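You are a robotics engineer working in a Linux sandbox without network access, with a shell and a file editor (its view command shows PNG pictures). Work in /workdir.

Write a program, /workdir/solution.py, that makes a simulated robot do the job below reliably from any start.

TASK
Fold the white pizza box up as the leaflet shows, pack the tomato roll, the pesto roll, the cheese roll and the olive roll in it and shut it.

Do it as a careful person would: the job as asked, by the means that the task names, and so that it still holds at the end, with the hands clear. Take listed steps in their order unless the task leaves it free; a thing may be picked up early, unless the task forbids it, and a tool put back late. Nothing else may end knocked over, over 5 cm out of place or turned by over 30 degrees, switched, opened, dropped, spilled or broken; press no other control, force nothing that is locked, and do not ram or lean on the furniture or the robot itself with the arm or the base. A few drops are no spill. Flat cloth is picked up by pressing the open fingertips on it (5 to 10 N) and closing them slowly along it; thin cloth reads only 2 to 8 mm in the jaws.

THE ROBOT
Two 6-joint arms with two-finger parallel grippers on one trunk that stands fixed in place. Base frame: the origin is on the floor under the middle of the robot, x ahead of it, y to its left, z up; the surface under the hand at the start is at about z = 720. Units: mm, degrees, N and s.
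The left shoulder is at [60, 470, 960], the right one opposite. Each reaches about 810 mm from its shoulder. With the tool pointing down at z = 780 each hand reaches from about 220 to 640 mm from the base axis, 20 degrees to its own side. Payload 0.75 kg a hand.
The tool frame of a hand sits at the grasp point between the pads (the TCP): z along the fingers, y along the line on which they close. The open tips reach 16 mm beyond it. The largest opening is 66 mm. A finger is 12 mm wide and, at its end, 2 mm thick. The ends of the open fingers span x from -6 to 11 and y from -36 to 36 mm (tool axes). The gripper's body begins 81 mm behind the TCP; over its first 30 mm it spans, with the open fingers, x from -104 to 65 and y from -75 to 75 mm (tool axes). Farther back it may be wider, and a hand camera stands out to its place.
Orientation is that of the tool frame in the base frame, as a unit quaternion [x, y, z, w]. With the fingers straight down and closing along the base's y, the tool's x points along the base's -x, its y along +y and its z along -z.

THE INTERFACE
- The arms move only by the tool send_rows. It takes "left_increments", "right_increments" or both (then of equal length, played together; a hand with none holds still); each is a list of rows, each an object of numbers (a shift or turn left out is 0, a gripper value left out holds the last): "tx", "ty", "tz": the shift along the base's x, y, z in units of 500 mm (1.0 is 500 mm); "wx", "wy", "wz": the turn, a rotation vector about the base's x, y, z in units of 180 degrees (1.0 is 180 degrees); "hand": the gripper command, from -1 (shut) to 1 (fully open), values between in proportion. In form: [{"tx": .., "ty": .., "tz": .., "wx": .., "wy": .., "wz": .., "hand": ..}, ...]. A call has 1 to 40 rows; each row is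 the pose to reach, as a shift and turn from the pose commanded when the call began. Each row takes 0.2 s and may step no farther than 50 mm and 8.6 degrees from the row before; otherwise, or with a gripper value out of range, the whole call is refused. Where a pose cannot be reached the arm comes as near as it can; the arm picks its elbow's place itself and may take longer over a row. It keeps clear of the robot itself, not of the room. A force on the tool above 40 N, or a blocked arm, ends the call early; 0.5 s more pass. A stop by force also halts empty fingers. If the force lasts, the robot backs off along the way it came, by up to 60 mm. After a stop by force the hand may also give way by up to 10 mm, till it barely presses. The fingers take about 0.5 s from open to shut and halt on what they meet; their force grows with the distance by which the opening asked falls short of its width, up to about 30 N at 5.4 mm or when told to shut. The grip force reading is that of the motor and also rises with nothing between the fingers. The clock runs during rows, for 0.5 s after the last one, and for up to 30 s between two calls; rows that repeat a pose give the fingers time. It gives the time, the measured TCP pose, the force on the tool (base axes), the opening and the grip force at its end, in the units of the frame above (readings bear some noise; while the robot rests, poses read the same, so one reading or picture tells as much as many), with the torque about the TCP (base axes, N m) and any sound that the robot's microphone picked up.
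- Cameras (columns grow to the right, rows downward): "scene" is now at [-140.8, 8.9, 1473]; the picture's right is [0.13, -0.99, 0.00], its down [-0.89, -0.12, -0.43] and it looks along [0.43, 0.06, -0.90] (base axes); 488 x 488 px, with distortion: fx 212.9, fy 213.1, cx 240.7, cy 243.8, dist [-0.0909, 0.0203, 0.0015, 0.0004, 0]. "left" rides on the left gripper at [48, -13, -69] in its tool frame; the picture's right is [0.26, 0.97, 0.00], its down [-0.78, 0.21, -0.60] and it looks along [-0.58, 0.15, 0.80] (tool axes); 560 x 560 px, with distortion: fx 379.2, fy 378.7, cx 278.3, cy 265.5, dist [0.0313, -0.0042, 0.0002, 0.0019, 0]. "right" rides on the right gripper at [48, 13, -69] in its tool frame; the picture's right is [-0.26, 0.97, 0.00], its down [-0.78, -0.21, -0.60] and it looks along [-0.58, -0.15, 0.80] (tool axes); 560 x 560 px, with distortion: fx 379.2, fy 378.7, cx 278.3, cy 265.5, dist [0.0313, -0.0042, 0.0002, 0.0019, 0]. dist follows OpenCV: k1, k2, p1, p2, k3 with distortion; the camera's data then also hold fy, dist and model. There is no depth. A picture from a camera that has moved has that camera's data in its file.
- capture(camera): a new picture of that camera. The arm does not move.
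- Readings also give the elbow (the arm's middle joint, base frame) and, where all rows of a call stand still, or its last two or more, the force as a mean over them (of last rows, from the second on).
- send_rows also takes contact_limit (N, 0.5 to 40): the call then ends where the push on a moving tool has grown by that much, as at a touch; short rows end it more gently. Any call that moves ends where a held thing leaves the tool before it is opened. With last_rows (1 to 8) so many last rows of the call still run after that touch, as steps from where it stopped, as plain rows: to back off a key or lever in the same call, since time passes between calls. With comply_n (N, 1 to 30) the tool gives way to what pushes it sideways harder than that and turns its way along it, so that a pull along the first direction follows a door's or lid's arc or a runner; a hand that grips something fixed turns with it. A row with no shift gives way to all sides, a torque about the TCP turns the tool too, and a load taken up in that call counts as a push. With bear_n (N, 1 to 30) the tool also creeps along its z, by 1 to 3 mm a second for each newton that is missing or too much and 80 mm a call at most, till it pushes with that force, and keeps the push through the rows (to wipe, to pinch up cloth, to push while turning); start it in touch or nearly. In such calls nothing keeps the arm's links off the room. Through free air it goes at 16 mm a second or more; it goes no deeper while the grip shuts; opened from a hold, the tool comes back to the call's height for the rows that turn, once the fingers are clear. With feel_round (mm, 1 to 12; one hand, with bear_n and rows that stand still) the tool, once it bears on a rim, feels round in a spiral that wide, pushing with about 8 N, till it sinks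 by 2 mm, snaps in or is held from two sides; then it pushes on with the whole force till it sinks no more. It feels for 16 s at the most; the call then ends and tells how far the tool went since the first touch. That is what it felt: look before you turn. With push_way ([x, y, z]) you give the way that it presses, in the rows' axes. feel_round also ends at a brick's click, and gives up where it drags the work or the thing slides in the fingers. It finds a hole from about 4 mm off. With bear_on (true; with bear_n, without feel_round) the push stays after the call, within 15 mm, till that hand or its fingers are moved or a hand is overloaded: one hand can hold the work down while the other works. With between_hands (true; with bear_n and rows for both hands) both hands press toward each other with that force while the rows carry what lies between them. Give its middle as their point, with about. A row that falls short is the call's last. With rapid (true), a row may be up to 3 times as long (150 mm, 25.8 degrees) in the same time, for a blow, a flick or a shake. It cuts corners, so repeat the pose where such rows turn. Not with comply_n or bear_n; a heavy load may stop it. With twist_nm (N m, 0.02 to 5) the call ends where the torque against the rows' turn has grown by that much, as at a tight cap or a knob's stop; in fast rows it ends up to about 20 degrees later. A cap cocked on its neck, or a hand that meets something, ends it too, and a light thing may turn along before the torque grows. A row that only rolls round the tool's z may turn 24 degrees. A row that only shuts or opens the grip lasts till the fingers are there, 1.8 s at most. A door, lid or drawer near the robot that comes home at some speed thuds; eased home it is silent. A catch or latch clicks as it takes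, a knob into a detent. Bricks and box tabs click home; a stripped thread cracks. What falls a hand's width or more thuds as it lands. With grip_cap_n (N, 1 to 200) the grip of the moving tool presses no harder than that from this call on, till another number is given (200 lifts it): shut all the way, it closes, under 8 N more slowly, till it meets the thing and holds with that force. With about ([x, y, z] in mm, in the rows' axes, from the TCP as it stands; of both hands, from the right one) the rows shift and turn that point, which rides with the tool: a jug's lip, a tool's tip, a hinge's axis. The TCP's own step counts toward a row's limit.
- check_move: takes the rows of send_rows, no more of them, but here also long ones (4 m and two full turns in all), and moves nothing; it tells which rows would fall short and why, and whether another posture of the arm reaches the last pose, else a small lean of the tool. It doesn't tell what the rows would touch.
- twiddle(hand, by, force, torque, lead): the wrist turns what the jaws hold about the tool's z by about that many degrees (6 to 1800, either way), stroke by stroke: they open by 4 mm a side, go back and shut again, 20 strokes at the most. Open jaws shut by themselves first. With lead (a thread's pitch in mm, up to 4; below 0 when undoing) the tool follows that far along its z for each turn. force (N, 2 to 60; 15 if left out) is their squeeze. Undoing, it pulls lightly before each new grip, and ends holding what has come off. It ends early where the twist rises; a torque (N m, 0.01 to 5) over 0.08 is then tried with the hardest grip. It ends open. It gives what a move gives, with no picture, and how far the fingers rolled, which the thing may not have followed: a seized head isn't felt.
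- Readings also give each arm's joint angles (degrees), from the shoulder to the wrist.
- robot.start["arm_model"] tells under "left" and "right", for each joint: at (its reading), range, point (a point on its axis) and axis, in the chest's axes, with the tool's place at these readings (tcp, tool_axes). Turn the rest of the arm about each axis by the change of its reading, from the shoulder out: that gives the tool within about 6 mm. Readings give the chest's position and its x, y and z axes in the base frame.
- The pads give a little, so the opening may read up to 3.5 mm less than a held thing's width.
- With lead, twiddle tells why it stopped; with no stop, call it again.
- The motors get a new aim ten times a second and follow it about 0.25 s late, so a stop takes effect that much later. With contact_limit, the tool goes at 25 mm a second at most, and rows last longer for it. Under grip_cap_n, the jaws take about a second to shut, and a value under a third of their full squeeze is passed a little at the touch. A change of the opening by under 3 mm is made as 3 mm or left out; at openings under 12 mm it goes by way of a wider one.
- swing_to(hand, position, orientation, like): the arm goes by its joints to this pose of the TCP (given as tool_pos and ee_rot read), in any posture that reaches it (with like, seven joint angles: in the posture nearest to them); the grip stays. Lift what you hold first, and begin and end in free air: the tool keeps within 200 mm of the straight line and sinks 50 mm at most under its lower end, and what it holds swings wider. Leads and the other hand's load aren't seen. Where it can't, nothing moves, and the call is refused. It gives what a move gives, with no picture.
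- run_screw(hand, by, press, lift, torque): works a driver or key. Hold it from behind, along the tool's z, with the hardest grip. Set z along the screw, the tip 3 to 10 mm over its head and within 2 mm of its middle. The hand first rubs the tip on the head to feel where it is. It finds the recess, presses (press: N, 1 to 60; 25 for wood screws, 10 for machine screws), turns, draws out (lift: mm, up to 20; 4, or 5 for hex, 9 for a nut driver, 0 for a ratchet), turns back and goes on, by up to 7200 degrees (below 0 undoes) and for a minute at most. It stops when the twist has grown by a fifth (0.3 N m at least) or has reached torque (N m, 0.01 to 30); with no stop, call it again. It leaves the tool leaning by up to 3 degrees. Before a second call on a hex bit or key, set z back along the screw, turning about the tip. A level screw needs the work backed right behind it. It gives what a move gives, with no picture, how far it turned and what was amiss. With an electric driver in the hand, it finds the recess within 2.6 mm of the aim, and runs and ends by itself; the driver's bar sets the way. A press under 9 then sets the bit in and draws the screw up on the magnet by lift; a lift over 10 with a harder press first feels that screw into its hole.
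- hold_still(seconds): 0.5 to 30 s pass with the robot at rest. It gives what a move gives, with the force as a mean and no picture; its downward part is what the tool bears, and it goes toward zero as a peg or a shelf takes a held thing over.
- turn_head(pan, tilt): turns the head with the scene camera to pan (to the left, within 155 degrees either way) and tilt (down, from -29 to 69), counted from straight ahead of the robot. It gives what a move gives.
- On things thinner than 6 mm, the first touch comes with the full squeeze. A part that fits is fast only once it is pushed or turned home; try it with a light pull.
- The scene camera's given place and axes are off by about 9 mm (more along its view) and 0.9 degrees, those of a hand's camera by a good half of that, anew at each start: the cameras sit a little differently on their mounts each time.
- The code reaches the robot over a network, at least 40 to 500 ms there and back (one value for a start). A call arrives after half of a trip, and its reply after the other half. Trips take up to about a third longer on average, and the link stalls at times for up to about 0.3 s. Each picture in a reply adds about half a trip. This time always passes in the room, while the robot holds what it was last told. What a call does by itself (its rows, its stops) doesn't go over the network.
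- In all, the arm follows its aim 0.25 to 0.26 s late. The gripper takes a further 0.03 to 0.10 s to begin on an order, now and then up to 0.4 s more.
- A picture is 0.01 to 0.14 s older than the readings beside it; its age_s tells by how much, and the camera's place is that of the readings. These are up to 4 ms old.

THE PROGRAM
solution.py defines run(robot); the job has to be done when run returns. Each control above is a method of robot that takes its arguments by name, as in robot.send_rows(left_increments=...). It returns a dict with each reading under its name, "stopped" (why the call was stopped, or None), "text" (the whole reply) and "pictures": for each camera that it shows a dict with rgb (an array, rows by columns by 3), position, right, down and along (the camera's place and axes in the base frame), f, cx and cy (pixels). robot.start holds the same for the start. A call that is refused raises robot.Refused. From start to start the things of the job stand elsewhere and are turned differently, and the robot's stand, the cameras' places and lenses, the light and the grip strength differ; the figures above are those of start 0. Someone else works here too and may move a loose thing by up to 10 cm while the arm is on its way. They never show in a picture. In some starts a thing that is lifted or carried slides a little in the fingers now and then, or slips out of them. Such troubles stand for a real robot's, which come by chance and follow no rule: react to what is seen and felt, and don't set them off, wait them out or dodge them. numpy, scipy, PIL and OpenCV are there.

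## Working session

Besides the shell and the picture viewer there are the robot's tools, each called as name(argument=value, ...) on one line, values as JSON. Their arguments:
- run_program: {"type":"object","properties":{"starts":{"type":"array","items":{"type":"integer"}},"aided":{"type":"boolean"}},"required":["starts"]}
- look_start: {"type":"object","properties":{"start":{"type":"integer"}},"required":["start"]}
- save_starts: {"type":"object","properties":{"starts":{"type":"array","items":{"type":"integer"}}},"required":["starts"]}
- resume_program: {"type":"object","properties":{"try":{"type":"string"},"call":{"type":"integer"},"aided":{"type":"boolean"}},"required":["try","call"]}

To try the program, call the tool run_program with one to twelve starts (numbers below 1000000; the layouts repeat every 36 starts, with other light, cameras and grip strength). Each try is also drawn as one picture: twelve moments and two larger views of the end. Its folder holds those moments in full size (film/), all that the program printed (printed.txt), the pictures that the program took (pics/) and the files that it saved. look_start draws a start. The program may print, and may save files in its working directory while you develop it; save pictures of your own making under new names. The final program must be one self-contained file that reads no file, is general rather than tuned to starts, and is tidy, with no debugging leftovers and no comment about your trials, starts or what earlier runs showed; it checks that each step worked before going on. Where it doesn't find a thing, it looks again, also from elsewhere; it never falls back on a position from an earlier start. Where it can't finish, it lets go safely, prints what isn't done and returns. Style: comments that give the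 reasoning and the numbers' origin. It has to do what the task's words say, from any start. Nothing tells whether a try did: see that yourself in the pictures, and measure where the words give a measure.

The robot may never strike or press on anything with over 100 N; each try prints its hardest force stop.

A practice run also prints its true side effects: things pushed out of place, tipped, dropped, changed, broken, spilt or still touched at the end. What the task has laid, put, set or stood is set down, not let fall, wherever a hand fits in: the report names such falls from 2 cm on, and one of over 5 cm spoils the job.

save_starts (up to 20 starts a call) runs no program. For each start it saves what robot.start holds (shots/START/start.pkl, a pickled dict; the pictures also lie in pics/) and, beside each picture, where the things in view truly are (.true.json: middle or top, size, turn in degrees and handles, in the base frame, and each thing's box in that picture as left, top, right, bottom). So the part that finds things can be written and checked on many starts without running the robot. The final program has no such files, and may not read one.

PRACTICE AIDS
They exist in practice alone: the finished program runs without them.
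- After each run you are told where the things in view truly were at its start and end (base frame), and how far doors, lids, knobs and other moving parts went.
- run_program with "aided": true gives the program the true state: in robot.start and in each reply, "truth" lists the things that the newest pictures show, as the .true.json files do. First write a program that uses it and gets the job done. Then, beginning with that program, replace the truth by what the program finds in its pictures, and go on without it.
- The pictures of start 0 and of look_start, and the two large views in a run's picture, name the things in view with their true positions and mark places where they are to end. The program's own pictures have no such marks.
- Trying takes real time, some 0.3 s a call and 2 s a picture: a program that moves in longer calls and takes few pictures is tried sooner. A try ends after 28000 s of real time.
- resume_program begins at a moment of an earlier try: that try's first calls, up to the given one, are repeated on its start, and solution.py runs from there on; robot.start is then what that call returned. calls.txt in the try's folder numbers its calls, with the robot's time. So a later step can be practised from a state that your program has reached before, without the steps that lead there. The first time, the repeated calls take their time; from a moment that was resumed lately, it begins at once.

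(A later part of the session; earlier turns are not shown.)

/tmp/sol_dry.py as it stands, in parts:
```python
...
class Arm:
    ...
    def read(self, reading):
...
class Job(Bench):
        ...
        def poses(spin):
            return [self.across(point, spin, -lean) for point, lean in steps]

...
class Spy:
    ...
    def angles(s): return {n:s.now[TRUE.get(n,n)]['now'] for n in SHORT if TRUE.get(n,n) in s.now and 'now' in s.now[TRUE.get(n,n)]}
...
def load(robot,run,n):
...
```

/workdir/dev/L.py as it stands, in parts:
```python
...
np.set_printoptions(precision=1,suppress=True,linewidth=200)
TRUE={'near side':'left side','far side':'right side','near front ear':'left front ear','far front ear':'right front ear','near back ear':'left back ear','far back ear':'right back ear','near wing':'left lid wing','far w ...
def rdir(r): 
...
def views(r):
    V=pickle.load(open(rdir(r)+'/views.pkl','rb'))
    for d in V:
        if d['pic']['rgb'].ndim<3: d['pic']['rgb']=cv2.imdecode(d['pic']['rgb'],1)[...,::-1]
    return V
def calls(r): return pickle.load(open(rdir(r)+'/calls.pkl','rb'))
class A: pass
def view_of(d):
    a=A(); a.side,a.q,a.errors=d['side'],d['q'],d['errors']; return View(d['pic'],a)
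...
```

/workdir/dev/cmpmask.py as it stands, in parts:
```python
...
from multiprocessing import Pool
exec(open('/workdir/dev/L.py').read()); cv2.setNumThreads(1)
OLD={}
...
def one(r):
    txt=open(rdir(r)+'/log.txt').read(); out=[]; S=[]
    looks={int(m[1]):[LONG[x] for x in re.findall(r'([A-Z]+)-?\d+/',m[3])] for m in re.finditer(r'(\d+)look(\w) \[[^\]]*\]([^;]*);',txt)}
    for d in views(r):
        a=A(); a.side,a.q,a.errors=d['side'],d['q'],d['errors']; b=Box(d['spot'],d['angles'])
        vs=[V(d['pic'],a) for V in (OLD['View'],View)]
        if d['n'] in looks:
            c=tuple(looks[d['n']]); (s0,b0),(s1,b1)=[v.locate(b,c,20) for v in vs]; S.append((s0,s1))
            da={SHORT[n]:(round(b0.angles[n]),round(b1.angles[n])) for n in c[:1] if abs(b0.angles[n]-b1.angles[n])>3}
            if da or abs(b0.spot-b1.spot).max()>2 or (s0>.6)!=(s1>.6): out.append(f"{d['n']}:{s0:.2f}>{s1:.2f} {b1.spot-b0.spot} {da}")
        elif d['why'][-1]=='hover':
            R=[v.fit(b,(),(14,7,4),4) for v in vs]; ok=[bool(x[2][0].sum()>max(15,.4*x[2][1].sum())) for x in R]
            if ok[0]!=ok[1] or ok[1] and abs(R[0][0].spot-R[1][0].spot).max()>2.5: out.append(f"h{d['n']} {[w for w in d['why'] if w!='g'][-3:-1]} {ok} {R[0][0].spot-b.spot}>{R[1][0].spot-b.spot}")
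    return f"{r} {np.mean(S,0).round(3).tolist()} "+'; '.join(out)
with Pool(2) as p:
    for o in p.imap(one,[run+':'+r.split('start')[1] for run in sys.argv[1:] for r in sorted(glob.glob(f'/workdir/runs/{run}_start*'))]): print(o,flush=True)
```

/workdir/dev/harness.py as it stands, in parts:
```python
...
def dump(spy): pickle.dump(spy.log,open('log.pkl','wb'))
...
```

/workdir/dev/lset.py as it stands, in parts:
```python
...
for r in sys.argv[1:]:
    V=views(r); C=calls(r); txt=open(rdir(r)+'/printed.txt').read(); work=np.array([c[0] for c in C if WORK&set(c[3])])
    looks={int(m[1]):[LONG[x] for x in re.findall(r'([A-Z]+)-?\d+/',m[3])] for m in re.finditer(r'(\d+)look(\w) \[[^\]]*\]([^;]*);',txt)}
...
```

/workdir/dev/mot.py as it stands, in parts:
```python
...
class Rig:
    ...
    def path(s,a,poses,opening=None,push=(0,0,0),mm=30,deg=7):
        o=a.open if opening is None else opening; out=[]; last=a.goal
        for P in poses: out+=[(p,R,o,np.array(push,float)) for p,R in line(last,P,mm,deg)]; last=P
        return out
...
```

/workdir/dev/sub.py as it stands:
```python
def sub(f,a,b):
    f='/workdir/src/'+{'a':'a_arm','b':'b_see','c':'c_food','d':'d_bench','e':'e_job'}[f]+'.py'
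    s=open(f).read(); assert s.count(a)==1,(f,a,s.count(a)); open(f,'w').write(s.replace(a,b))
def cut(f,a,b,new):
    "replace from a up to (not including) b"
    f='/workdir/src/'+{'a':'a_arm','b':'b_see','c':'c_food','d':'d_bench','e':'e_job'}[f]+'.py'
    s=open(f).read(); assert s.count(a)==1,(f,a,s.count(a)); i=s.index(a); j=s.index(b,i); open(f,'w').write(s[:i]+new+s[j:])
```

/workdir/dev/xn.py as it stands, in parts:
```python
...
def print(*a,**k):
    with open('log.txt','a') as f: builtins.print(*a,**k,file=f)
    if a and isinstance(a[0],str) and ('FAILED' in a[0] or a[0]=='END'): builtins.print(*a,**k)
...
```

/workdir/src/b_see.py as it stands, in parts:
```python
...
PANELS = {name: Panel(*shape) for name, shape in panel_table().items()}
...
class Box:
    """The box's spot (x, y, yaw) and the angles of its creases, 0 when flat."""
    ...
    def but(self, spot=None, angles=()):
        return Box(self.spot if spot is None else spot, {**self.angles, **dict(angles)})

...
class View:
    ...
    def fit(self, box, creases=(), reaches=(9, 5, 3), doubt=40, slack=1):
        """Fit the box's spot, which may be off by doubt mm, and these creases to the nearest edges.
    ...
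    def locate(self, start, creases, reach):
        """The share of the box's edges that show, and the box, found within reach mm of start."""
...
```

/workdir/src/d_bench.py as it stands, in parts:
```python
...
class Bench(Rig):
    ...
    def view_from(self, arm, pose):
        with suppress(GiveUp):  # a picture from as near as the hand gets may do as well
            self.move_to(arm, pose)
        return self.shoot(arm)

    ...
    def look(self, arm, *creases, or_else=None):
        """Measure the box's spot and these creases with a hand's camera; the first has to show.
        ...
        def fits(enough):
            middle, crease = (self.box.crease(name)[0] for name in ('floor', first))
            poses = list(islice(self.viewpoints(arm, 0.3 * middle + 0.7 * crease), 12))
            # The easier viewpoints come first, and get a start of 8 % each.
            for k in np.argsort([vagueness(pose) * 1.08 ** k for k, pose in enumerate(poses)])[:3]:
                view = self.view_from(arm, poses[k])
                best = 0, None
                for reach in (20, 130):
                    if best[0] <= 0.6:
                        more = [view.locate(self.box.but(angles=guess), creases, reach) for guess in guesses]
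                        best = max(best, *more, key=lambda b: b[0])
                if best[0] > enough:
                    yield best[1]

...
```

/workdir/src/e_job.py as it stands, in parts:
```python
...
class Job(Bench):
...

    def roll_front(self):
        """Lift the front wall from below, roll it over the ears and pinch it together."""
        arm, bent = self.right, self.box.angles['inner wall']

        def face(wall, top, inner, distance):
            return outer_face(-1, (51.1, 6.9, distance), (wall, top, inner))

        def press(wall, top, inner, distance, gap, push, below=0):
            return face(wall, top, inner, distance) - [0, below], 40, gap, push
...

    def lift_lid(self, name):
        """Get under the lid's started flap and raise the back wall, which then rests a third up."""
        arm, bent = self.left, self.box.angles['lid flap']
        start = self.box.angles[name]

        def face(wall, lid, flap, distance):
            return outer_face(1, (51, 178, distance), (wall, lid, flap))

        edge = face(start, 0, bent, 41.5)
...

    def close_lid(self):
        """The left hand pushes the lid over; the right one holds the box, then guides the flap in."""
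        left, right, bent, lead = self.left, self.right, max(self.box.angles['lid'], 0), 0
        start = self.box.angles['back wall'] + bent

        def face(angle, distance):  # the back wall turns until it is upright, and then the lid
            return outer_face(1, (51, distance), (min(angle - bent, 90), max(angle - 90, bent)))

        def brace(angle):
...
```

```bash
cd /workdir && ls runs/117_start*/ -d | tr '\n' ' '; ls runs/121_start240 runs/122_start252 runs/117_start*/log.txt 2>/dev/null | grep -v ck_ | tr '\n' ' '; free -g | head -2
cat > dev/lset2.py <<'E'
exec(open('/workdir/dev/L.py').read())
import re
SHORT={n:''.join(w[0] for w in n.split()).upper() for n in PANELS if n!='floor'}; SHORT.update({'far wing':'FWG','near wing':'NWG'})
LONG={v:k for k,v in SHORT.items()}
S=[]; WORK={'nip','sweep','bend','roll_front','lift_lid','close_lid'}
for R in [x for run in sys.argv[1:] for x in sorted(glob.glob(f'/workdir/runs/{run}_start*'))]:
    if not os.path.exists(R+'/views.pkl'): continue
    V=pickle.load(open(R+'/views.pkl','rb')); C=pickle.load(open(R+'/calls.pkl','rb')); txt=open(R+('/log.txt' if os.path.exists(R+'/log.txt') else '/printed.txt')).read(); work=np.array([c[0] for c in C if WORK&set(c[3])])
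    looks={int(m[1]):[LONG[x] for x in re.findall(r'([A-Z]+)-?\d+/',m[3])] for m in re.finditer(r'(\d+)look(\w) \[[^\]]*\]([^;]*);',txt)}
    for d in V:
        hov=d['why'][-1]=='hover'
        if d['n'] not in looks and not hov: continue
        lo=work[work<d['n']].max(initial=0)-1; hi=work[work>d['n']].min(initial=9999)+1; ang={}
        for n in looks.get(d['n'],()):
            c=[(abs(k[0]-d['n']),k[5][TRUE.get(n,n)][0]) for k in C if lo<=k[0]<=hi and TRUE.get(n,n) in k[5] and k[5][TRUE.get(n,n)][0] is not None]
            if c: ang[n]=min(c)[1]
        b=d['truth'].get('')
        if b: S.append(dict(d,truth=None,run=R.split('/')[-1].replace('_start',':'),hover=hov,creases=looks.get(d['n'],[]),tang=ang,tspot=np.array([*b['centre'][:2],b['yaw']])))
print(len(S),sum(d['hover'] for d in S),len({d['run'] for d in S})); pickle.dump(S,open('/tmp/lset2.pkl','wb'))
E
python3 dev/lset2.py 117 121 122
```

```text
runs/117_start146/ runs/117_start147/ runs/117_start150/ runs/117_start152/ runs/117_start157/ runs/117_start160/ runs/117_start162/ runs/117_start163/ runs/117_start165/ runs/117_start166/ runs/117_start146/log.txt runs/117_start147/log.txt runs/117_start150/log.txt runs/117_start152/log.txt runs/117_start157/log.txt runs/117_start160/log.txt runs/117_start162/log.txt runs/117_start163/log.txt runs/117_start165/log.txt runs/117_start166/log.txt  runs/122_start252: calls.pkl calls.txt film film.png log.txt pics printed.txt solution.py views.pkl                total        used        free      shared  buff/cache   available
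Mem:               3           0           3           0           0           3
2667 1193 34
```

```bash
cd /workdir && cat > dev/leval2.py <<'E'
import sys,time
exec(open('/workdir/dev/L.py').read()); cv2.setNumThreads(1)
from multiprocessing import Pool
OLD={}
for f in sorted(glob.glob('/workdir/dev/keep/src_124/*.py')): exec(open(f).read(),OLD)
S=pickle.load(open('/tmp/lset2.pkl','rb'))
def one(i):
    d=S[i]; pic=dict(d['pic'],rgb=cv2.imdecode(d['pic']['rgb'],1)[...,::-1]); out={}
    a=A(); a.side,a.q,a.errors=d['side'],d['q'],d['errors']; b=Box(d['spot'],d['angles']); c=tuple(d['creases'])
    for tag,V in (('old',OLD['View']),('new',View)):
        v=V(pic,a)
        if d['hover']:
            bb,_,(f,s)=v.fit(b,(),(14,7,4),4); out[tag]=(f.sum(),s.sum(),bb.spot)
        else:
            for reach in (0,20):
                sh,bb=v.locate(b,c,reach); out[tag,reach]=(sh,bb.spot,{n:bb.angles[n] for n in c})
    return dict({k:v for k,v in d.items() if k!='pic'},i=i,out=out)
with Pool(2) as p: R=p.map(one,range(len(S)),20)
pickle.dump(R,open('/tmp/lres.pkl','wb'))
E
time OMP_NUM_THREADS=1 OPENBLAS_NUM_THREADS=1 python3 dev/leval2.py
```

```text
Still running in the background as job /tmp/bash_jobs.1000/91bfb728aaea (pid 14635).
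```

```bash
for i in $(seq 55); do [ -f /tmp/bash_jobs.1000/91bfb728aaea/rc ] && break; sleep 10; done; cat /tmp/bash_jobs.1000/91bfb728aaea/std*; ps aux | grep leval2 | head -4
```

```text
real	27m39.957s
user	54m16.249s
sys	0m15.444s
agent    15028  0.0  0.0   4320  2636 ?        S    11:28   0:00 grep leval2
```

```bash
cd /workdir && cat > /tmp/b.py <<'E'
import pickle,numpy as np
np.set_printoptions(precision=1,suppress=True,linewidth=200)
R=pickle.load(open('/tmp/lres.pkl','rb'))
L=[r for r in R if not r['hover']]; H=[r for r in R if r['hover']]
# per-run offset model: constant + rotation about the shoulder
off={}
def feat(t): return np.array([[1,0,-(t[1]-200)/100],[0,1,(t[0]-420)/100]])
for run in {r['run'] for r in L}:
    X=[r for r in L if r['run']==run and r['side']=='left']; A=np.vstack([feat(r['tspot']) for r in X]); y=np.concatenate([(r['out']['old',20][1]-r['tspot'])[:2] for r in X]); w=np.ones(len(y))
    for _ in range(5): p=np.linalg.lstsq(A*w[:,None],y*w,rcond=None)[0]; w=1/np.sqrt(1+(A@p-y)**2)
    off[run]=p
def err(r,spot): return (spot-r['tspot'])[:2]-feat(r['tspot'])@off[r['run']]
sh=lambda n:''.join(w[0] for w in n.split()).upper()
for tag in ('old','new'):
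  for reaches in ((20,),(0,),(0,20)):
    E=[];bad=[];rej=[];AE=[]
    for r in L:
        s,spot,ang=max((r['out'][tag,k] for k in reaches),key=lambda b:b[0])
        if s<=.6: rej.append(r); continue
        e=np.hypot(*err(r,spot)); E.append(e); c=r['creases'][:1]; a=ang[c[0]]-r['tang'][c[0]] if c and c[0] in r['tang'] else 0
        if c: AE.append(abs(a))
        if e>5.5 or abs(a)>7: bad.append(f"{r['i']}:{sh(c[0]) if c else ''}{a:+.0f},{e:.0f}")
    from collections import Counter
    print(tag,reaches,'rej',dict(Counter(sh(r['creases'][0]) if r['creases'] else r['side'][0] for r in rej)),'pos',np.percentile(E,[50,90,99]),'ang',np.percentile(AE,[50,90,99]),len(bad),' '.join(bad[:40]))
for tag in ('old','new'):
  for side in ('left','right'):
    X=[r for r in H if r['side']==side]; ok=[r for r in X if r['out'][tag][0]>max(15,.4*r['out'][tag][1])]
    E=[np.hypot(*err(r,r['out'][tag][2])) for r in ok]
    print(tag,side,len(X),len(ok),'relook',sum(r['out'][tag][1]>20 for r in X)-sum(r['out'][tag][1]>20 for r in ok),np.percentile(E,[50,90,97,99,100]))
E
python3 /tmp/b.py
```

```text
old (20,) rej {'r': 5, 'l': 11, 'L': 11, 'BW': 4, 'FS': 1} pos [1.1 3.4 5.4] ang [0.8 2.7 5.7] 17 368:+0,8 586:+0,6 629:+0,6 652:LF+3,6 735:LF+10,2 746:L-12,3 796:+0,6 985:+0,6 1000:+0,14 1002:+0,10 1078:+0,10 1083:+0,10 1672:L+3,8 1820:L+14,2 2235:L-14,2 2326:+0,6 2559:LF+11,2
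old (0,) rej {'l': 15, 'r': 3, 'L': 11, 'BW': 3} pos [1.1 3.5 5.5] ang [0.7 2.7 8.3] 19 271:LF-8,6 586:+0,6 652:LF+3,6 735:LF+10,2 746:L-10,4 985:+0,6 992:+0,6 998:L+1,7 1002:+0,9 1393:LF-9,6 1410:+0,6 1412:+0,6 1672:L+3,7 1742:L+10,11 1820:L+12,3 2235:L-14,3 2313:+0,6 2326:+0,6 2559:LF+11,2
old (0, 20) rej {'L': 7, 'l': 10, 'r': 2, 'BW': 3} pos [1.1 3.4 5.5] ang [0.7 2.8 5.9] 19 368:+0,8 586:+0,6 629:+0,6 652:LF+3,6 735:LF+10,2 746:L-10,4 985:+0,6 992:+0,6 998:L+1,7 1000:+0,14 1002:+0,9 1078:+0,10 1083:+0,10 1672:L+3,7 1742:L+10,11 1820:L+14,2 2235:L-14,3 2326:+0,6 2559:LF+11,2
new (20,) rej {'NFE': 2, 'r': 3, 'LF': 2, 'L': 14, 'l': 14, 'BW': 6} pos [1.1 3.5 5.9] ang [0.8 2.7 4.3] 22 368:+0,8 508:+0,6 586:+0,6 629:+0,6 652:LF+3,6 796:+0,6 982:LF+1,6 985:+0,6 998:L+2,8 1002:+0,10 1073:L+3,6 1078:+0,9 1079:BW+0,7 1083:+0,10 1084:BW-3,6 1672:L+3,8 1742:L+12,9 1820:L+1,8 2026:NS-4,7 2235:L-14,2 2313:+0,6 2326:+0,6
new (0,) rej {'NBE': 1, 'NFE': 2, 'l': 18, 'LF': 2, 'BW': 6, 'L': 14, 'r': 2} pos [1.1 3.6 5.5] ang [0.7 2.7 5.9] 21 271:LF-8,6 508:+0,6 586:+0,6 648:NW+4,6 652:LF+3,6 746:L-11,4 985:+0,6 992:+0,6 1002:+0,8 1079:BW+0,7 1084:BW-3,6 1393:LF-8,5 1410:+0,6 1412:+0,6 1672:L+2,8 1742:L+11,10 1820:L+1,8 2235:L-14,3 2313:+0,6 2326:+0,6 2409:L+47,1
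new (0, 20) rej {'NFE': 2, 'LF': 2, 'l': 14, 'BW': 5, 'L': 10, 'r': 2} pos [1.1 3.5 5.9] ang [0.8 2.7 4.6] 22 368:+0,8 508:+0,6 586:+0,6 629:+0,6 648:NW+4,6 652:LF+3,6 746:L-11,4 985:+0,6 992:+0,6 998:L+2,8 1002:+0,8 1073:L+3,6 1078:+0,9 1079:BW+0,7 1083:+0,10 1084:BW-3,6 1672:L+3,8 1742:L+11,10 1820:L+1,8 2235:L-14,3 2313:+0,6 2326:+0,6
old left 850 844 relook 5 [ 1.6  3.2  4.1  5.  34.6]
old right 343 317 relook 12 [ 2.4  4.8  6.4  8.2 45.3]
new left 850 847 relook 3 [ 1.7  3.2  4.1  5.  34.6]
new right 343 322 relook 12 [ 2.5  4.9  6.5  8.2 45.3]
```

```bash
cd /workdir && cat >> /tmp/b.py <<'E'
for r in H:
    if r['out']['new'][0]>max(15,.4*r['out']['new'][1]) or r['out']['new'][1]<=20:
        e=err(r,r['out']['new'][2])
        if np.hypot(*e)>10: print('HOVER',r['i'],r['run'],r['n'],r['why'],r['out']['new'][:2],e)
E
python3 /tmp/b.py | grep HOVER; cat > /tmp/a.py <<'E'
exec(open('/workdir/dev/L.py').read())
for r,n in (('124:3041',149),('124:3046',149),('124:3047',136),('124:3043',262),('124:3049',551)):
    d=[d for d in views(r) if d['n']==n][0]; v=view_of(d); c={262:(),551:('lid','back wall','lid flap')}.get(n,('near side',))
    for reach in (0,20):
        s,b=v.locate(Box(d['spot'],d['angles']),c,reach); print(r,reach,round(s,2),b.spot-d['spot'],[round(b.angles[k]) for k in c])
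E
python3 /tmp/a.py
```

```text
HOVER 1001 121:238 688 ['g', 'drag_box', 'land', 'hover'] (np.int64(28), np.int64(57)) [-3.8 13. ]
HOVER 1162 121:241 576 ['g', 'drag_box', 'land', 'hover'] (np.int64(29), np.int64(46)) [ 1.9 34.5]
HOVER 1822 122:253 613 ['g', 'close_lid', 'land', 'hover'] (np.int64(40), np.int64(66)) [ 2.5 45.3]
HOVER 1928 122:254 819 ['g', 'close_lid', 'land', 'hover'] (np.int64(43), np.int64(64)) [ 6.1 17.5]
124:3041 0 0.92 [ 1.6  0.3 -0.1] [17]
124:3041 20 0.83 [ 3.8 -0.5 -0.2] [14]
124:3046 0 0.81 [-2.2  0.5 -0.3] [17]
124:3046 20 0.62 [ 9.5 -5.2 -0.3] [-1]
124:3047 0 0.87 [-0.1 -0.  -0.3] [16]
124:3047 20 0.72 [11.2 -6.  -0.6] [-4]
124:3043 0 0.84 [-2.9  5.9 -0.4] []
124:3043 20 0.84 [-2.9  5.9 -0.4] []
124:3049 0 0.68 [ 2.5 -2.7 -0.6] [94, 88, 90]
124:3049 20 0.68 [ 2.8 -2.2 -0.6] [94, 88, 51]
```

```bash
cd /workdir && cat > /tmp/e.py <<'E'
exec(open('/workdir/dev/sub.py').read())
cut('d','''                view = self.view_from(arm, poses[k])
''','''                if best[0] > enough:''','''                view, best = self.view_from(arm, poses[k]), (0, None)
                # A flap whose angle has changed can draw a search aside, so one fit goes without.
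                for reach, guess in product((0, 20, 130), guesses):
                    if reach < 130 or best[0] <= 0.6 or or_else:
                        best = max(best, view.locate(self.box.but(angles=guess), creases, reach),
                                   key=lambda b: b[0])
''')
E
python3 /tmp/e.py; python3 - <<'E'
exec(open('/workdir/dev/sub.py').read())
cut('d','''                for reach, guess in product((0, 20, 130), guesses):
''','''                if best[0] > enough:''','''                for reaches in ((0, 20), (130,)):
                    if best[0] <= 0.6:
                        best = max(best, *(view.locate(self.box.but(angles=guess), creases, reach)
                                           for guess in guesses for reach in reaches), key=lambda b: b[0])
''')
E
sed -n '/def look(self/,/is not to be seen/p' src/d_bench.py; awk 'length>108' src/*.py; sed -n '/^class Rig/,$p' src/a_arm.py
```

```text
    def look(self, arm, *creases, or_else=None):
        """Measure the box's spot and these creases with a hand's camera; the first has to show.

        The creases may also have the angles or_else, instead of those expected.
        """
        def vagueness(pose):
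            arm.lens.camera = pose[0] + pose[1] @ arm.mount[0], pose[1] @ arm.mount[1]
            return arm.lens.vagueness(self.box, creases[:1])

        def fits(enough):
            middle, crease = (self.box.crease(name)[0] for name in ('floor', first))
            poses = list(islice(self.viewpoints(arm, 0.3 * middle + 0.7 * crease), 12))
            # The easier viewpoints come first, and get a start of 8 % each.
            for k in np.argsort([vagueness(pose) * 1.08 ** k for k, pose in enumerate(poses)])[:3]:
                view, best = self.view_from(arm, poses[k]), (0, None)
                # A flap whose angle has changed can draw a search aside, so one fit goes without.
                for reaches in ((0, 20), (130,)):
                    if best[0] <= 0.6:
                        best = max(best, *(view.locate(self.box.but(angles=guess), creases, reach)
                                           for guess in guesses for reach in reaches), key=lambda b: b[0])
                if best[0] > enough:
                    yield best[1]

        first, guesses = (creases + ('floor',))[0], [{}, or_else] if or_else else [{}]
        believed = [self.box.but(angles=guess) for guess in guesses]
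        # Three fifths of the outline should show; less has to do if it stands before the white leaflet.
        for enough in (0.6, 0.5, 0.4):
            for box in fits(enough):
                if any(abs(box.angles[first] - other.angles[first]) < 20 for other in believed):
                    self.box = box
                    return
                believed.append(box)  # a shadow can pass for an edge, so a surprise has to be seen twice
            with suppress(GiveUp):  # the hands' cameras may still show it, now that both have let go
                self.survey_box()
        raise GiveUp(f'the {(creases + ("box",))[0]} is not to be seen')
class Rig:
    """Both arms. A waypoint is (pose, opening, push)."""

    def __init__(self, robot):
        self.robot, self.clicks = robot, 0
        self.left, self.right = self.arms = Arm('left', robot.start), Arm('right', robot.start)
        self.left.other, self.right.other = self.right, self.left

    def take_in(self, reply):
        for arm in self.arms:
            arm.read(reply)
        self.clicks += sum(heard.count('click') for heard in re.findall('heard:.*', reply['text']))

    def send(self, paths, **options):
        """Play {arm: waypoints}; gives the reply and, if cut short, the waypoint it was at."""
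        orders = {arm: [(arm.command(pose, push), opening) for pose, opening, push in path]
                  for arm, path in paths.items()}
        last = {arm: arm.commanded for arm in paths}
        rows, waypoint_of_row = {arm: [] for arm in paths}, []
        for i in range(len(next(iter(paths.values())))):
            # A row may step 50 mm and 8.6 degrees.
            n = max(len(line(last[arm], orders[arm][i][0], 48, 8.3)) for arm in paths)
            waypoint_of_row += [i] * n
            for arm in paths:
                (position, axes), opening = orders[arm][i]
                shift, spin = position - last[arm][0], rotvec(axes @ last[arm][1].T)
                rows[arm] += [(last[arm][0] + shift * k / n, turn(spin * k / n) @ last[arm][1], opening)
                              for k in range(1, n + 1)]
                last[arm] = position, axes
        done = 0
        while done < len(waypoint_of_row):
            steps = {arm: np.array([[*(position - arm.commanded[0]) / 500,
                                     *rotvec(axes @ arm.commanded[1].T) / 180, 2 * opening / WIDE - 1]
                                    for position, axes, opening in rows[arm][done:done + 40]])
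                     for arm in paths}
            # A call ends before its turn comes near half a circle, where the rotation vector jumps.
            n = min(np.r_[np.linalg.norm(s[:, 3:6], axis=1) > 0.94, True].argmax() for s in steps.values())
            keys = ('tx', 'ty', 'tz', 'wx', 'wy', 'wz', 'hand')
            reply = self.robot.send_rows(**options, **{
                arm.side + '_increments': [dict(zip(keys, row)) for row in steps[arm][:n].tolist()]
                for arm in paths})
            for arm in paths:
                arm.commanded = rows[arm][done + n - 1][:2]
            self.take_in(reply)
            if reply['stopped'] or 'approached as far' in reply['text']:
                for arm in self.arms if reply['stopped'] else paths:
                    arm.halt()
                row = re.search(r'row (\d+)', reply['stopped'] or '')
                return reply, waypoint_of_row[done + min(n, int(row[1]) if row else n) - 1]
            done += n
        return reply, None

    def play(self, paths, free=False, carrying=False, **options):
        """Follow {arm: waypoints}; free says that the way leads through free air."""
        n = max(map(len, paths.values()))
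        paths = {arm: path + path[-1:] * (n - len(path)) for arm, path in paths.items()}
        before = {arm: arm.q.copy() for arm in paths}
        # A stop also takes the push off the other hand, which then has to press again.
        holding = {arm: (arm.goal, arm.opening, arm.push) for arm in self.arms
                   if arm not in paths and arm.push.any()}
        for _ in range(12):
            for arm, path in paths.items():
                arm.goal, arm.opening, arm.push = path[-1]
            reply, reached = self.send(paths, **options)
            if reached is None:
                break
            free = False
            if carrying or 'held thing left' not in (reply['stopped'] or ''):
                for arm in paths:
                    arm.push = NO_PUSH
                if holding:
                    self.play({arm: [waypoint] * 2 for arm, waypoint in holding.items()})
                break
            # Card that gives way between the fingers counts as lost too; the fold goes on.
            paths = {arm: path[reached:] for arm, path in paths.items()}
            n = len(next(iter(paths.values())))
            paths.update({arm: [waypoint] * n for arm, waypoint in holding.items()})
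        if free:
            for arm in paths:
                arm.learn(before[arm])
        return reply

    def go(self, arm, *poses, opening=None, push=NO_PUSH, mm=15, degrees=7, rest=0, **options):
        """Straight lines through the poses, in rows of so many mm, then rest rows at the end."""
        opening, path = arm.opening if opening is None else opening, []
        for start, end in zip((arm.goal,) + poses, poses):
            path += [(pose, opening, np.array(push, float)) for pose in line(start, end, mm, degrees)]
        return self.play({arm: path + path[-1:] * rest}, **options)

    def trace(self, arm, waypoints, mm=6, degrees=5):
        """Straight lines through the waypoints, with the opening changing evenly on the way."""
        path, start, gap = [], arm.goal, arm.opening
        for end, opening, push in waypoints:
            poses = line(start, end, mm, degrees)
            gaps = np.linspace(gap, opening, len(poses) + 1)[1:]
            path += [(pose, g, push) for pose, g in zip(poses, gaps)]
            start, gap = end, opening
        return self.play({arm: path})

    def grip(self, arm, opening, cap=200, rest=2, **options):
        return self.go(arm, arm.goal, opening=opening, rest=rest, grip_cap_n=cap, **options)

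    def wait(self, seconds):
        self.take_in(self.robot.hold_still(seconds=seconds))

    def route(self, arm, pose, obstacles):
        """Joint angles along the lowest way to a pose that keeps clear of the obstacles' points."""
        def clearance(q):
            centres, radii = balls(arm.side, q)
            apart = np.linalg.norm(centres[:, None] - obstacles, axis=2).min(1)
            things = (np.minimum(apart, centres[:, 2] - TABLE) - radii).min()
            # The robot keeps 30 mm between its arms.
            return min(things, arm.off_platform(q), arm.apart(q) - 20)

        first, final = arm.aim + arm.errors[:6], inverse(arm.side, pose)
        if final is None:
            raise GiveUp(f'the {arm.side} hand cannot reach {pose[0].round()}')
        wanted, best = min(20, clearance(first), clearance(final)) - 3, (-np.inf, None)
        for up_first, up_last in ((0, 0), (0, 80), (80, 0), (80, 80), (0, 160), (160, 0), (160, 160)):
            stops = [first, inverse(arm.side, moved(arm.goal, up_first * UP), first),
                     inverse(arm.side, moved(pose, up_last * UP), final), final]
            if any(q is None for q in stops):
                continue
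            stops[1:3] = np.clip(stops[1:3], *RANGES)
            way = np.vstack([np.linspace(a, b, int(abs(b - a).max() / 1.5) + 2)[1:]
                             for a, b in zip(stops, stops[1:])])
            best = max(best, (min(map(clearance, way[::2])), way), key=lambda b: b[0])
            if best[0] >= wanted:
                break
        if best[1] is None:
            raise GiveUp(f'the {arm.side} arm is stretched too far')
        return best[1]

    def travel(self, arm, pose, obstacles, opening):
        path, last = [], arm.goal
        for q in self.route(arm, pose, obstacles):
            if len(line(last, forward(arm.side, q), 28, 6)) > 1:
                last = forward(arm.side, q)
                path.append((last, opening, NO_PUSH))
        return self.play({arm: path + [(pose, opening, NO_PUSH)] * 2}, free=True, grip_cap_n=200)
```

```bash
cd /workdir && X=xq dev/mk - && cp -r src dev/keep/src_125 && python3 -c "print([(s,s%36) for s in (3046,3059,3082,3060,3061,3063,3065,3066,3068,3070,3072,3074)])"
```

```text
[(3046, 22), (3059, 35), (3082, 22), (3060, 0), (3061, 1), (3063, 3), (3065, 5), (3066, 6), (3068, 8), (3070, 10), (3072, 12), (3074, 14)]
```

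run_program(starts=[3046,3059,3082,3060,3061,3063,3065,3066,3068,3070,3072,3074])

```text
start 3046: the program ran to its end; ended at 1332 s after 593 calls; force stops 2, the hardest at 49 N; side effects: none; picture: runs/125_start3046/film.png
truly, at the start (base frame, mm): white pizza box middle [455.0, 323.0, 721.0], turned 21.0 degrees; tomato roll middle [405.0, -11.0, 742.0], turned 38.0 degrees; white pizza box inside top [454.0, 325.0, 723.0], turned 21.0 degrees; pesto roll middle [334.0, -67.0, 742.0], turned 118.0 degrees; cheese roll middle [464.0, -86.0, 742.0], turned -162.0 degrees; olive roll middle [394.0, -142.0, 742.0], turned -82.0 degrees; serving board middle [399.0, -76.0, 726.0], turned 38.0 degrees; white pizza box back wall middle [412.0, 435.0, 721.0], turned to -0.0 degrees (shut 90.0, open 0.0); white pizza box left side middle [338.0, 279.0, 721.0], turned to 0.0 degrees (shut 90.0, open 0.0); white pizza box left front ear middle [381.0, 167.0, 721.0], turned to -0.0 degrees (shut 90.0, open 0.0); white pizza box right side middle [571.0, 367.0, 721.0], turned to 0.0 degrees (shut 90.0, open 0.0); white pizza box front wall middle [497.0, 211.0, 721.0], turned to -0.0 degrees (shut 90.0, open 0.0); white pizza box left back ear middle [296.0, 390.0, 721.0], turned to 0.0 degrees (shut 90.0, open 0.0); white pizza box wall top middle [507.0, 184.0, 721.0], turned to -0.0 degrees (shut 90.0, open 0.0); white pizza box right back ear middle [529.0, 479.0, 721.0], turned to 0.0 degrees (shut 90.0, open 0.0); white pizza box right front ear middle [614.0, 255.0, 721.0], turned to -0.0 degrees (shut 90.0, open 0.0)
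truly, at the end (base frame, mm): white pizza box middle [417.0, 186.0, 721.0], turned -1.0 degrees; white pizza box back wall middle [418.0, 281.0, 747.0], turned to 87.6 degrees (shut 90.0, open 0.0); white pizza box lid middle [417.0, 193.0, 771.0], turned to 93.7 degrees (shut 90.0, open 0.0); white pizza box left lid wing middle [322.0, 191.0, 750.0], turned to 87.9 degrees (shut 90.0, open 0.0); white pizza box left side middle [318.0, 187.0, 747.0], turned to 89.5 degrees (shut 90.0, open 0.0); white pizza box right lid wing middle [512.0, 189.0, 750.0], turned to 87.9 degrees (shut 90.0, open 0.0); white pizza box right side middle [516.0, 185.0, 747.0], turned to 89.6 degrees (shut 90.0, open 0.0); white pizza box wall top middle [416.0, 95.0, 773.0], turned to 88.3 degrees (shut 90.0, open 0.0)
truly, parts that move: white pizza box back wall turns from 90 (shut) to 0 (open) degrees: -0 at the start, -0.6 to 90.5 on the way, 87.6 at the end; white pizza box left side turns from 90 (shut) to 0 (open) degrees: 0 at the start, 0 to 146.9 on the way, 89.5 at the end; white pizza box left front ear turns from 90 (shut) to 0 (open) degrees: -0 at the start, -26.2 to 153.4 on the way, 89.6 at the end; white pizza box right side turns from 90 (shut) to 0 (open) degrees: 0 at the start, 0 to 147.5 on the way, 89.6 at the end; white pizza box front wall turns from 90 (shut) to 0 (open) degrees: -0 at the start, -1.3 to 90.5 on the way, 89.4 at the end; white pizza box left back ear turns from 90 (shut) to 0 (open) degrees: 0 at the start, -26.6 to 158.1 on the way, 89.5 at the end; white pizza box wall top turns from 90 (shut) to 0 (open) degrees: -0 at the start, -0.2 to 97.6 on the way, 88.3 at the end; white pizza box right back ear turns from 90 (shut) to 0 (open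) degrees: 0 at the start, -27.8 to 156.7 on the way, 89.4 at the end
END

start 3059: the program ran to its end; ended at 1314 s after 583 calls; force stops 0; side effects: none; picture: runs/125_start3059/film.png
truly, at the start (base frame, mm): white pizza box middle [417.0, 109.0, 721.0], turned 4.0 degrees; tomato roll middle [300.0, -289.0, 742.0], turned 177.0 degrees; white pizza box inside top [417.0, 111.0, 723.0], turned 4.0 degrees; pesto roll middle [390.0, -294.0, 742.0], turned -103.0 degrees; cheese roll middle [306.0, -193.0, 742.0], turned -23.0 degrees; olive roll middle [396.0, -198.0, 742.0], turned 57.0 degrees; white pizza box left side middle [293.0, 100.0, 721.0], turned to 0.0 degrees (shut 90.0, open 0.0); white pizza box back wall middle [409.0, 229.0, 721.0], turned to -0.0 degrees (shut 90.0, open 0.0); white pizza box front wall middle [426.0, -10.0, 721.0], turned to -0.0 degrees (shut 90.0, open 0.0); white pizza box right side middle [542.0, 119.0, 721.0], turned to 0.0 degrees (shut 90.0, open 0.0); white pizza box wall top middle [428.0, -39.0, 721.0], turned to -0.0 degrees (shut 90.0, open 0.0); white pizza box left back ear middle [284.0, 219.0, 721.0], turned to 0.0 degrees (shut 90.0, open 0.0); serving board middle [348.0, -243.0, 726.0], turned 177.0 degrees; white pizza box left front ear middle [302.0, -19.0, 721.0], turned to -0.0 degrees (shut 90.0, open 0.0); white pizza box right back ear middle [533.0, 237.0, 721.0], turned to 0.0 degrees (shut 90.0, open 0.0); white pizza box inner wall middle [430.0, -67.0, 721.0], turned to -0.0 degrees (shut 90.0, open 0.0)
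truly, at the end (base frame, mm): white pizza box middle [429.0, 7.0, 721.0], turned -1.0 degrees; serving board middle [353.0, -247.0, 726.0], turned 176.0 degrees; teal gym shorts middle [659.0, -324.0, 754.0], its own corners (two of the hem, then the upper outer ends) [[613.0, -314.0, 721.0], [622.0, -443.0, 721.0], [726.0, -443.0, 725.0], [752.0, -294.0, 722.0]], the middle of its top edge [679.0, -400.0, 721.0], 18% lying open
truly, parts that move: white pizza box left side turns from 90 (shut) to 0 (open) degrees: 0 at the start, 0 to 144.9 on the way, 89.6 at the end; white pizza box back wall turns from 90 (shut) to 0 (open) degrees: -0 at the start, -0.8 to 90.5 on the way, 88.4 at the end; white pizza box front wall turns from 90 (shut) to 0 (open) degrees: -0 at the start, -4.2 to 90.5 on the way, 89.4 at the end; white pizza box right side turns from 90 (shut) to 0 (open) degrees: 0 at the start, 0 to 150.7 on the way, 90.2 at the end; white pizza box wall top turns from 90 (shut) to 0 (open) degrees: -0 at the start, -0.1 to 97.8 on the way, 88.5 at the end; white pizza box left back ear turns from 90 (shut) to 0 (open) degrees: 0 at the start, -20.9 to 154.4 on the way, 89.6 at the end; white pizza box left front ear turns from 90 (shut) to 0 (open) degrees: -0 at the start, -20.5 to 154 on the way, 89.6 at the end; white pizza box right back ear turns from 90 (shut) to 0 (open) degrees: 0 at the start, -39.5 to 154.8 on the way, 90.1 at the end
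END

start 3082: the program ran to its end; ended at 1338 s after 655 calls; force stops 1, the hardest at 49 N; side effects: none; picture: runs/125_start3082/film.png
truly, at the start (base frame, mm): white pizza box middle [455.0, 323.0, 721.0], turned 21.0 degrees; tomato roll middle [405.0, -11.0, 742.0], turned 38.0 degrees; white pizza box inside top [454.0, 325.0, 723.0], turned 21.0 degrees; pesto roll middle [334.0, -67.0, 742.0], turned 118.0 degrees; cheese roll middle [464.0, -86.0, 742.0], turned -162.0 degrees; olive roll middle [394.0, -142.0, 742.0], turned -82.0 degrees; serving board middle [399.0, -76.0, 726.0], turned 38.0 degrees; white pizza box back wall middle [412.0, 435.0, 721.0], turned to -0.0 degrees (shut 90.0, open 0.0); white pizza box left side middle [338.0, 279.0, 721.0], turned to 0.0 degrees (shut 90.0, open 0.0); white pizza box front wall middle [497.0, 211.0, 721.0], turned to -0.0 degrees (shut 90.0, open 0.0); white pizza box right side middle [571.0, 367.0, 721.0], turned to 0.0 degrees (shut 90.0, open 0.0); white pizza box left back ear middle [296.0, 390.0, 721.0], turned to 0.0 degrees (shut 90.0, open 0.0); white pizza box wall top middle [507.0, 184.0, 721.0], turned to -0.0 degrees (shut 90.0, open 0.0); white pizza box right back ear middle [529.0, 479.0, 721.0], turned to 0.0 degrees (shut 90.0, open 0.0); white pizza box left front ear middle [381.0, 167.0, 721.0], turned to -0.0 degrees (shut 90.0, open 0.0); white pizza box right front ear middle [614.0, 255.0, 721.0], turned to -0.0 degrees (shut 90.0, open 0.0)
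truly, at the end (base frame, mm): white pizza box middle [419.0, 187.0, 721.0], turned -1.0 degrees; white pizza box back wall middle [421.0, 282.0, 747.0], turned to 87.6 degrees (shut 90.0, open 0.0); white pizza box lid middle [419.0, 194.0, 769.0], turned to 94.5 degrees (shut 90.0, open 0.0); white pizza box left lid wing middle [324.0, 193.0, 749.0], turned to 88.0 degrees (shut 90.0, open 0.0); white pizza box left side middle [320.0, 189.0, 747.0], turned to 89.6 degrees (shut 90.0, open 0.0); white pizza box right lid wing middle [514.0, 189.0, 749.0], turned to 88.0 degrees (shut 90.0, open 0.0); white pizza box right side middle [518.0, 185.0, 747.0], turned to 89.6 degrees (shut 90.0, open 0.0)
truly, parts that move: white pizza box back wall turns from 90 (shut) to 0 (open) degrees: -0 at the start, -0.5 to 90.5 on the way, 87.6 at the end; white pizza box left side turns from 90 (shut) to 0 (open) degrees: 0 at the start, 0 to 143.9 on the way, 89.6 at the end; white pizza box front wall turns from 90 (shut) to 0 (open) degrees: -0 at the start, -2.2 to 90.6 on the way, 89.5 at the end; white pizza box right side turns from 90 (shut) to 0 (open) degrees: 0 at the start, 0 to 147 on the way, 89.6 at the end; white pizza box left back ear turns from 90 (shut) to 0 (open) degrees: 0 at the start, -18.2 to 155.9 on the way, 89.5 at the end; white pizza box wall top turns from 90 (shut) to 0 (open) degrees: -0 at the start, -0.2 to 97.3 on the way, 84.4 at the end; white pizza box right back ear turns from 90 (shut) to 0 (open) degrees: 0 at the start, -26.9 to 156.2 on the way, 89.5 at the end; white pizza box left front ear turns from 90 (shut) to 0 (open) degrees: -0 at the start, -17.9 to 153.1 on the way, 89.6 at the end
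END

start 3060: the program ran to its end; ended at 1199 s after 608 calls; force stops 1, the hardest at 47 N; side effects: none; picture: runs/125_start3060/film.png
truly, at the start (base frame, mm): white pizza box middle [465.0, 350.0, 721.0], turned 6.0 degrees; tomato roll middle [543.0, -3.0, 742.0], turned -38.0 degrees; white pizza box inside top [465.0, 351.0, 723.0], turned 6.0 degrees; pesto roll middle [472.0, 52.0, 742.0], turned 42.0 degrees; cheese roll middle [484.0, -79.0, 742.0], turned 122.0 degrees; olive roll middle [413.0, -23.0, 742.0], turned -158.0 degrees; white pizza box left front ear middle [353.0, 218.0, 721.0], turned to -0.0 degrees (shut 90.0, open 0.0); white pizza box left side middle [341.0, 337.0, 721.0], turned to 0.0 degrees (shut 90.0, open 0.0); white pizza box front wall middle [477.0, 230.0, 721.0], turned to -0.0 degrees (shut 90.0, open 0.0); white pizza box wall top middle [480.0, 202.0, 721.0], turned to -0.0 degrees (shut 90.0, open 0.0); white pizza box inner wall middle [483.0, 173.0, 721.0], turned to -0.0 degrees (shut 90.0, open 0.0); white pizza box left back ear middle [329.0, 456.0, 721.0], turned to 0.0 degrees (shut 90.0, open 0.0); white pizza box back wall middle [453.0, 469.0, 721.0], turned to -0.0 degrees (shut 90.0, open 0.0); white pizza box right front ear middle [601.0, 243.0, 721.0], turned to -0.0 degrees (shut 90.0, open 0.0); white pizza box right side middle [589.0, 362.0, 721.0], turned to 0.0 degrees (shut 90.0, open 0.0); serving board middle [478.0, -13.0, 726.0], turned -38.0 degrees
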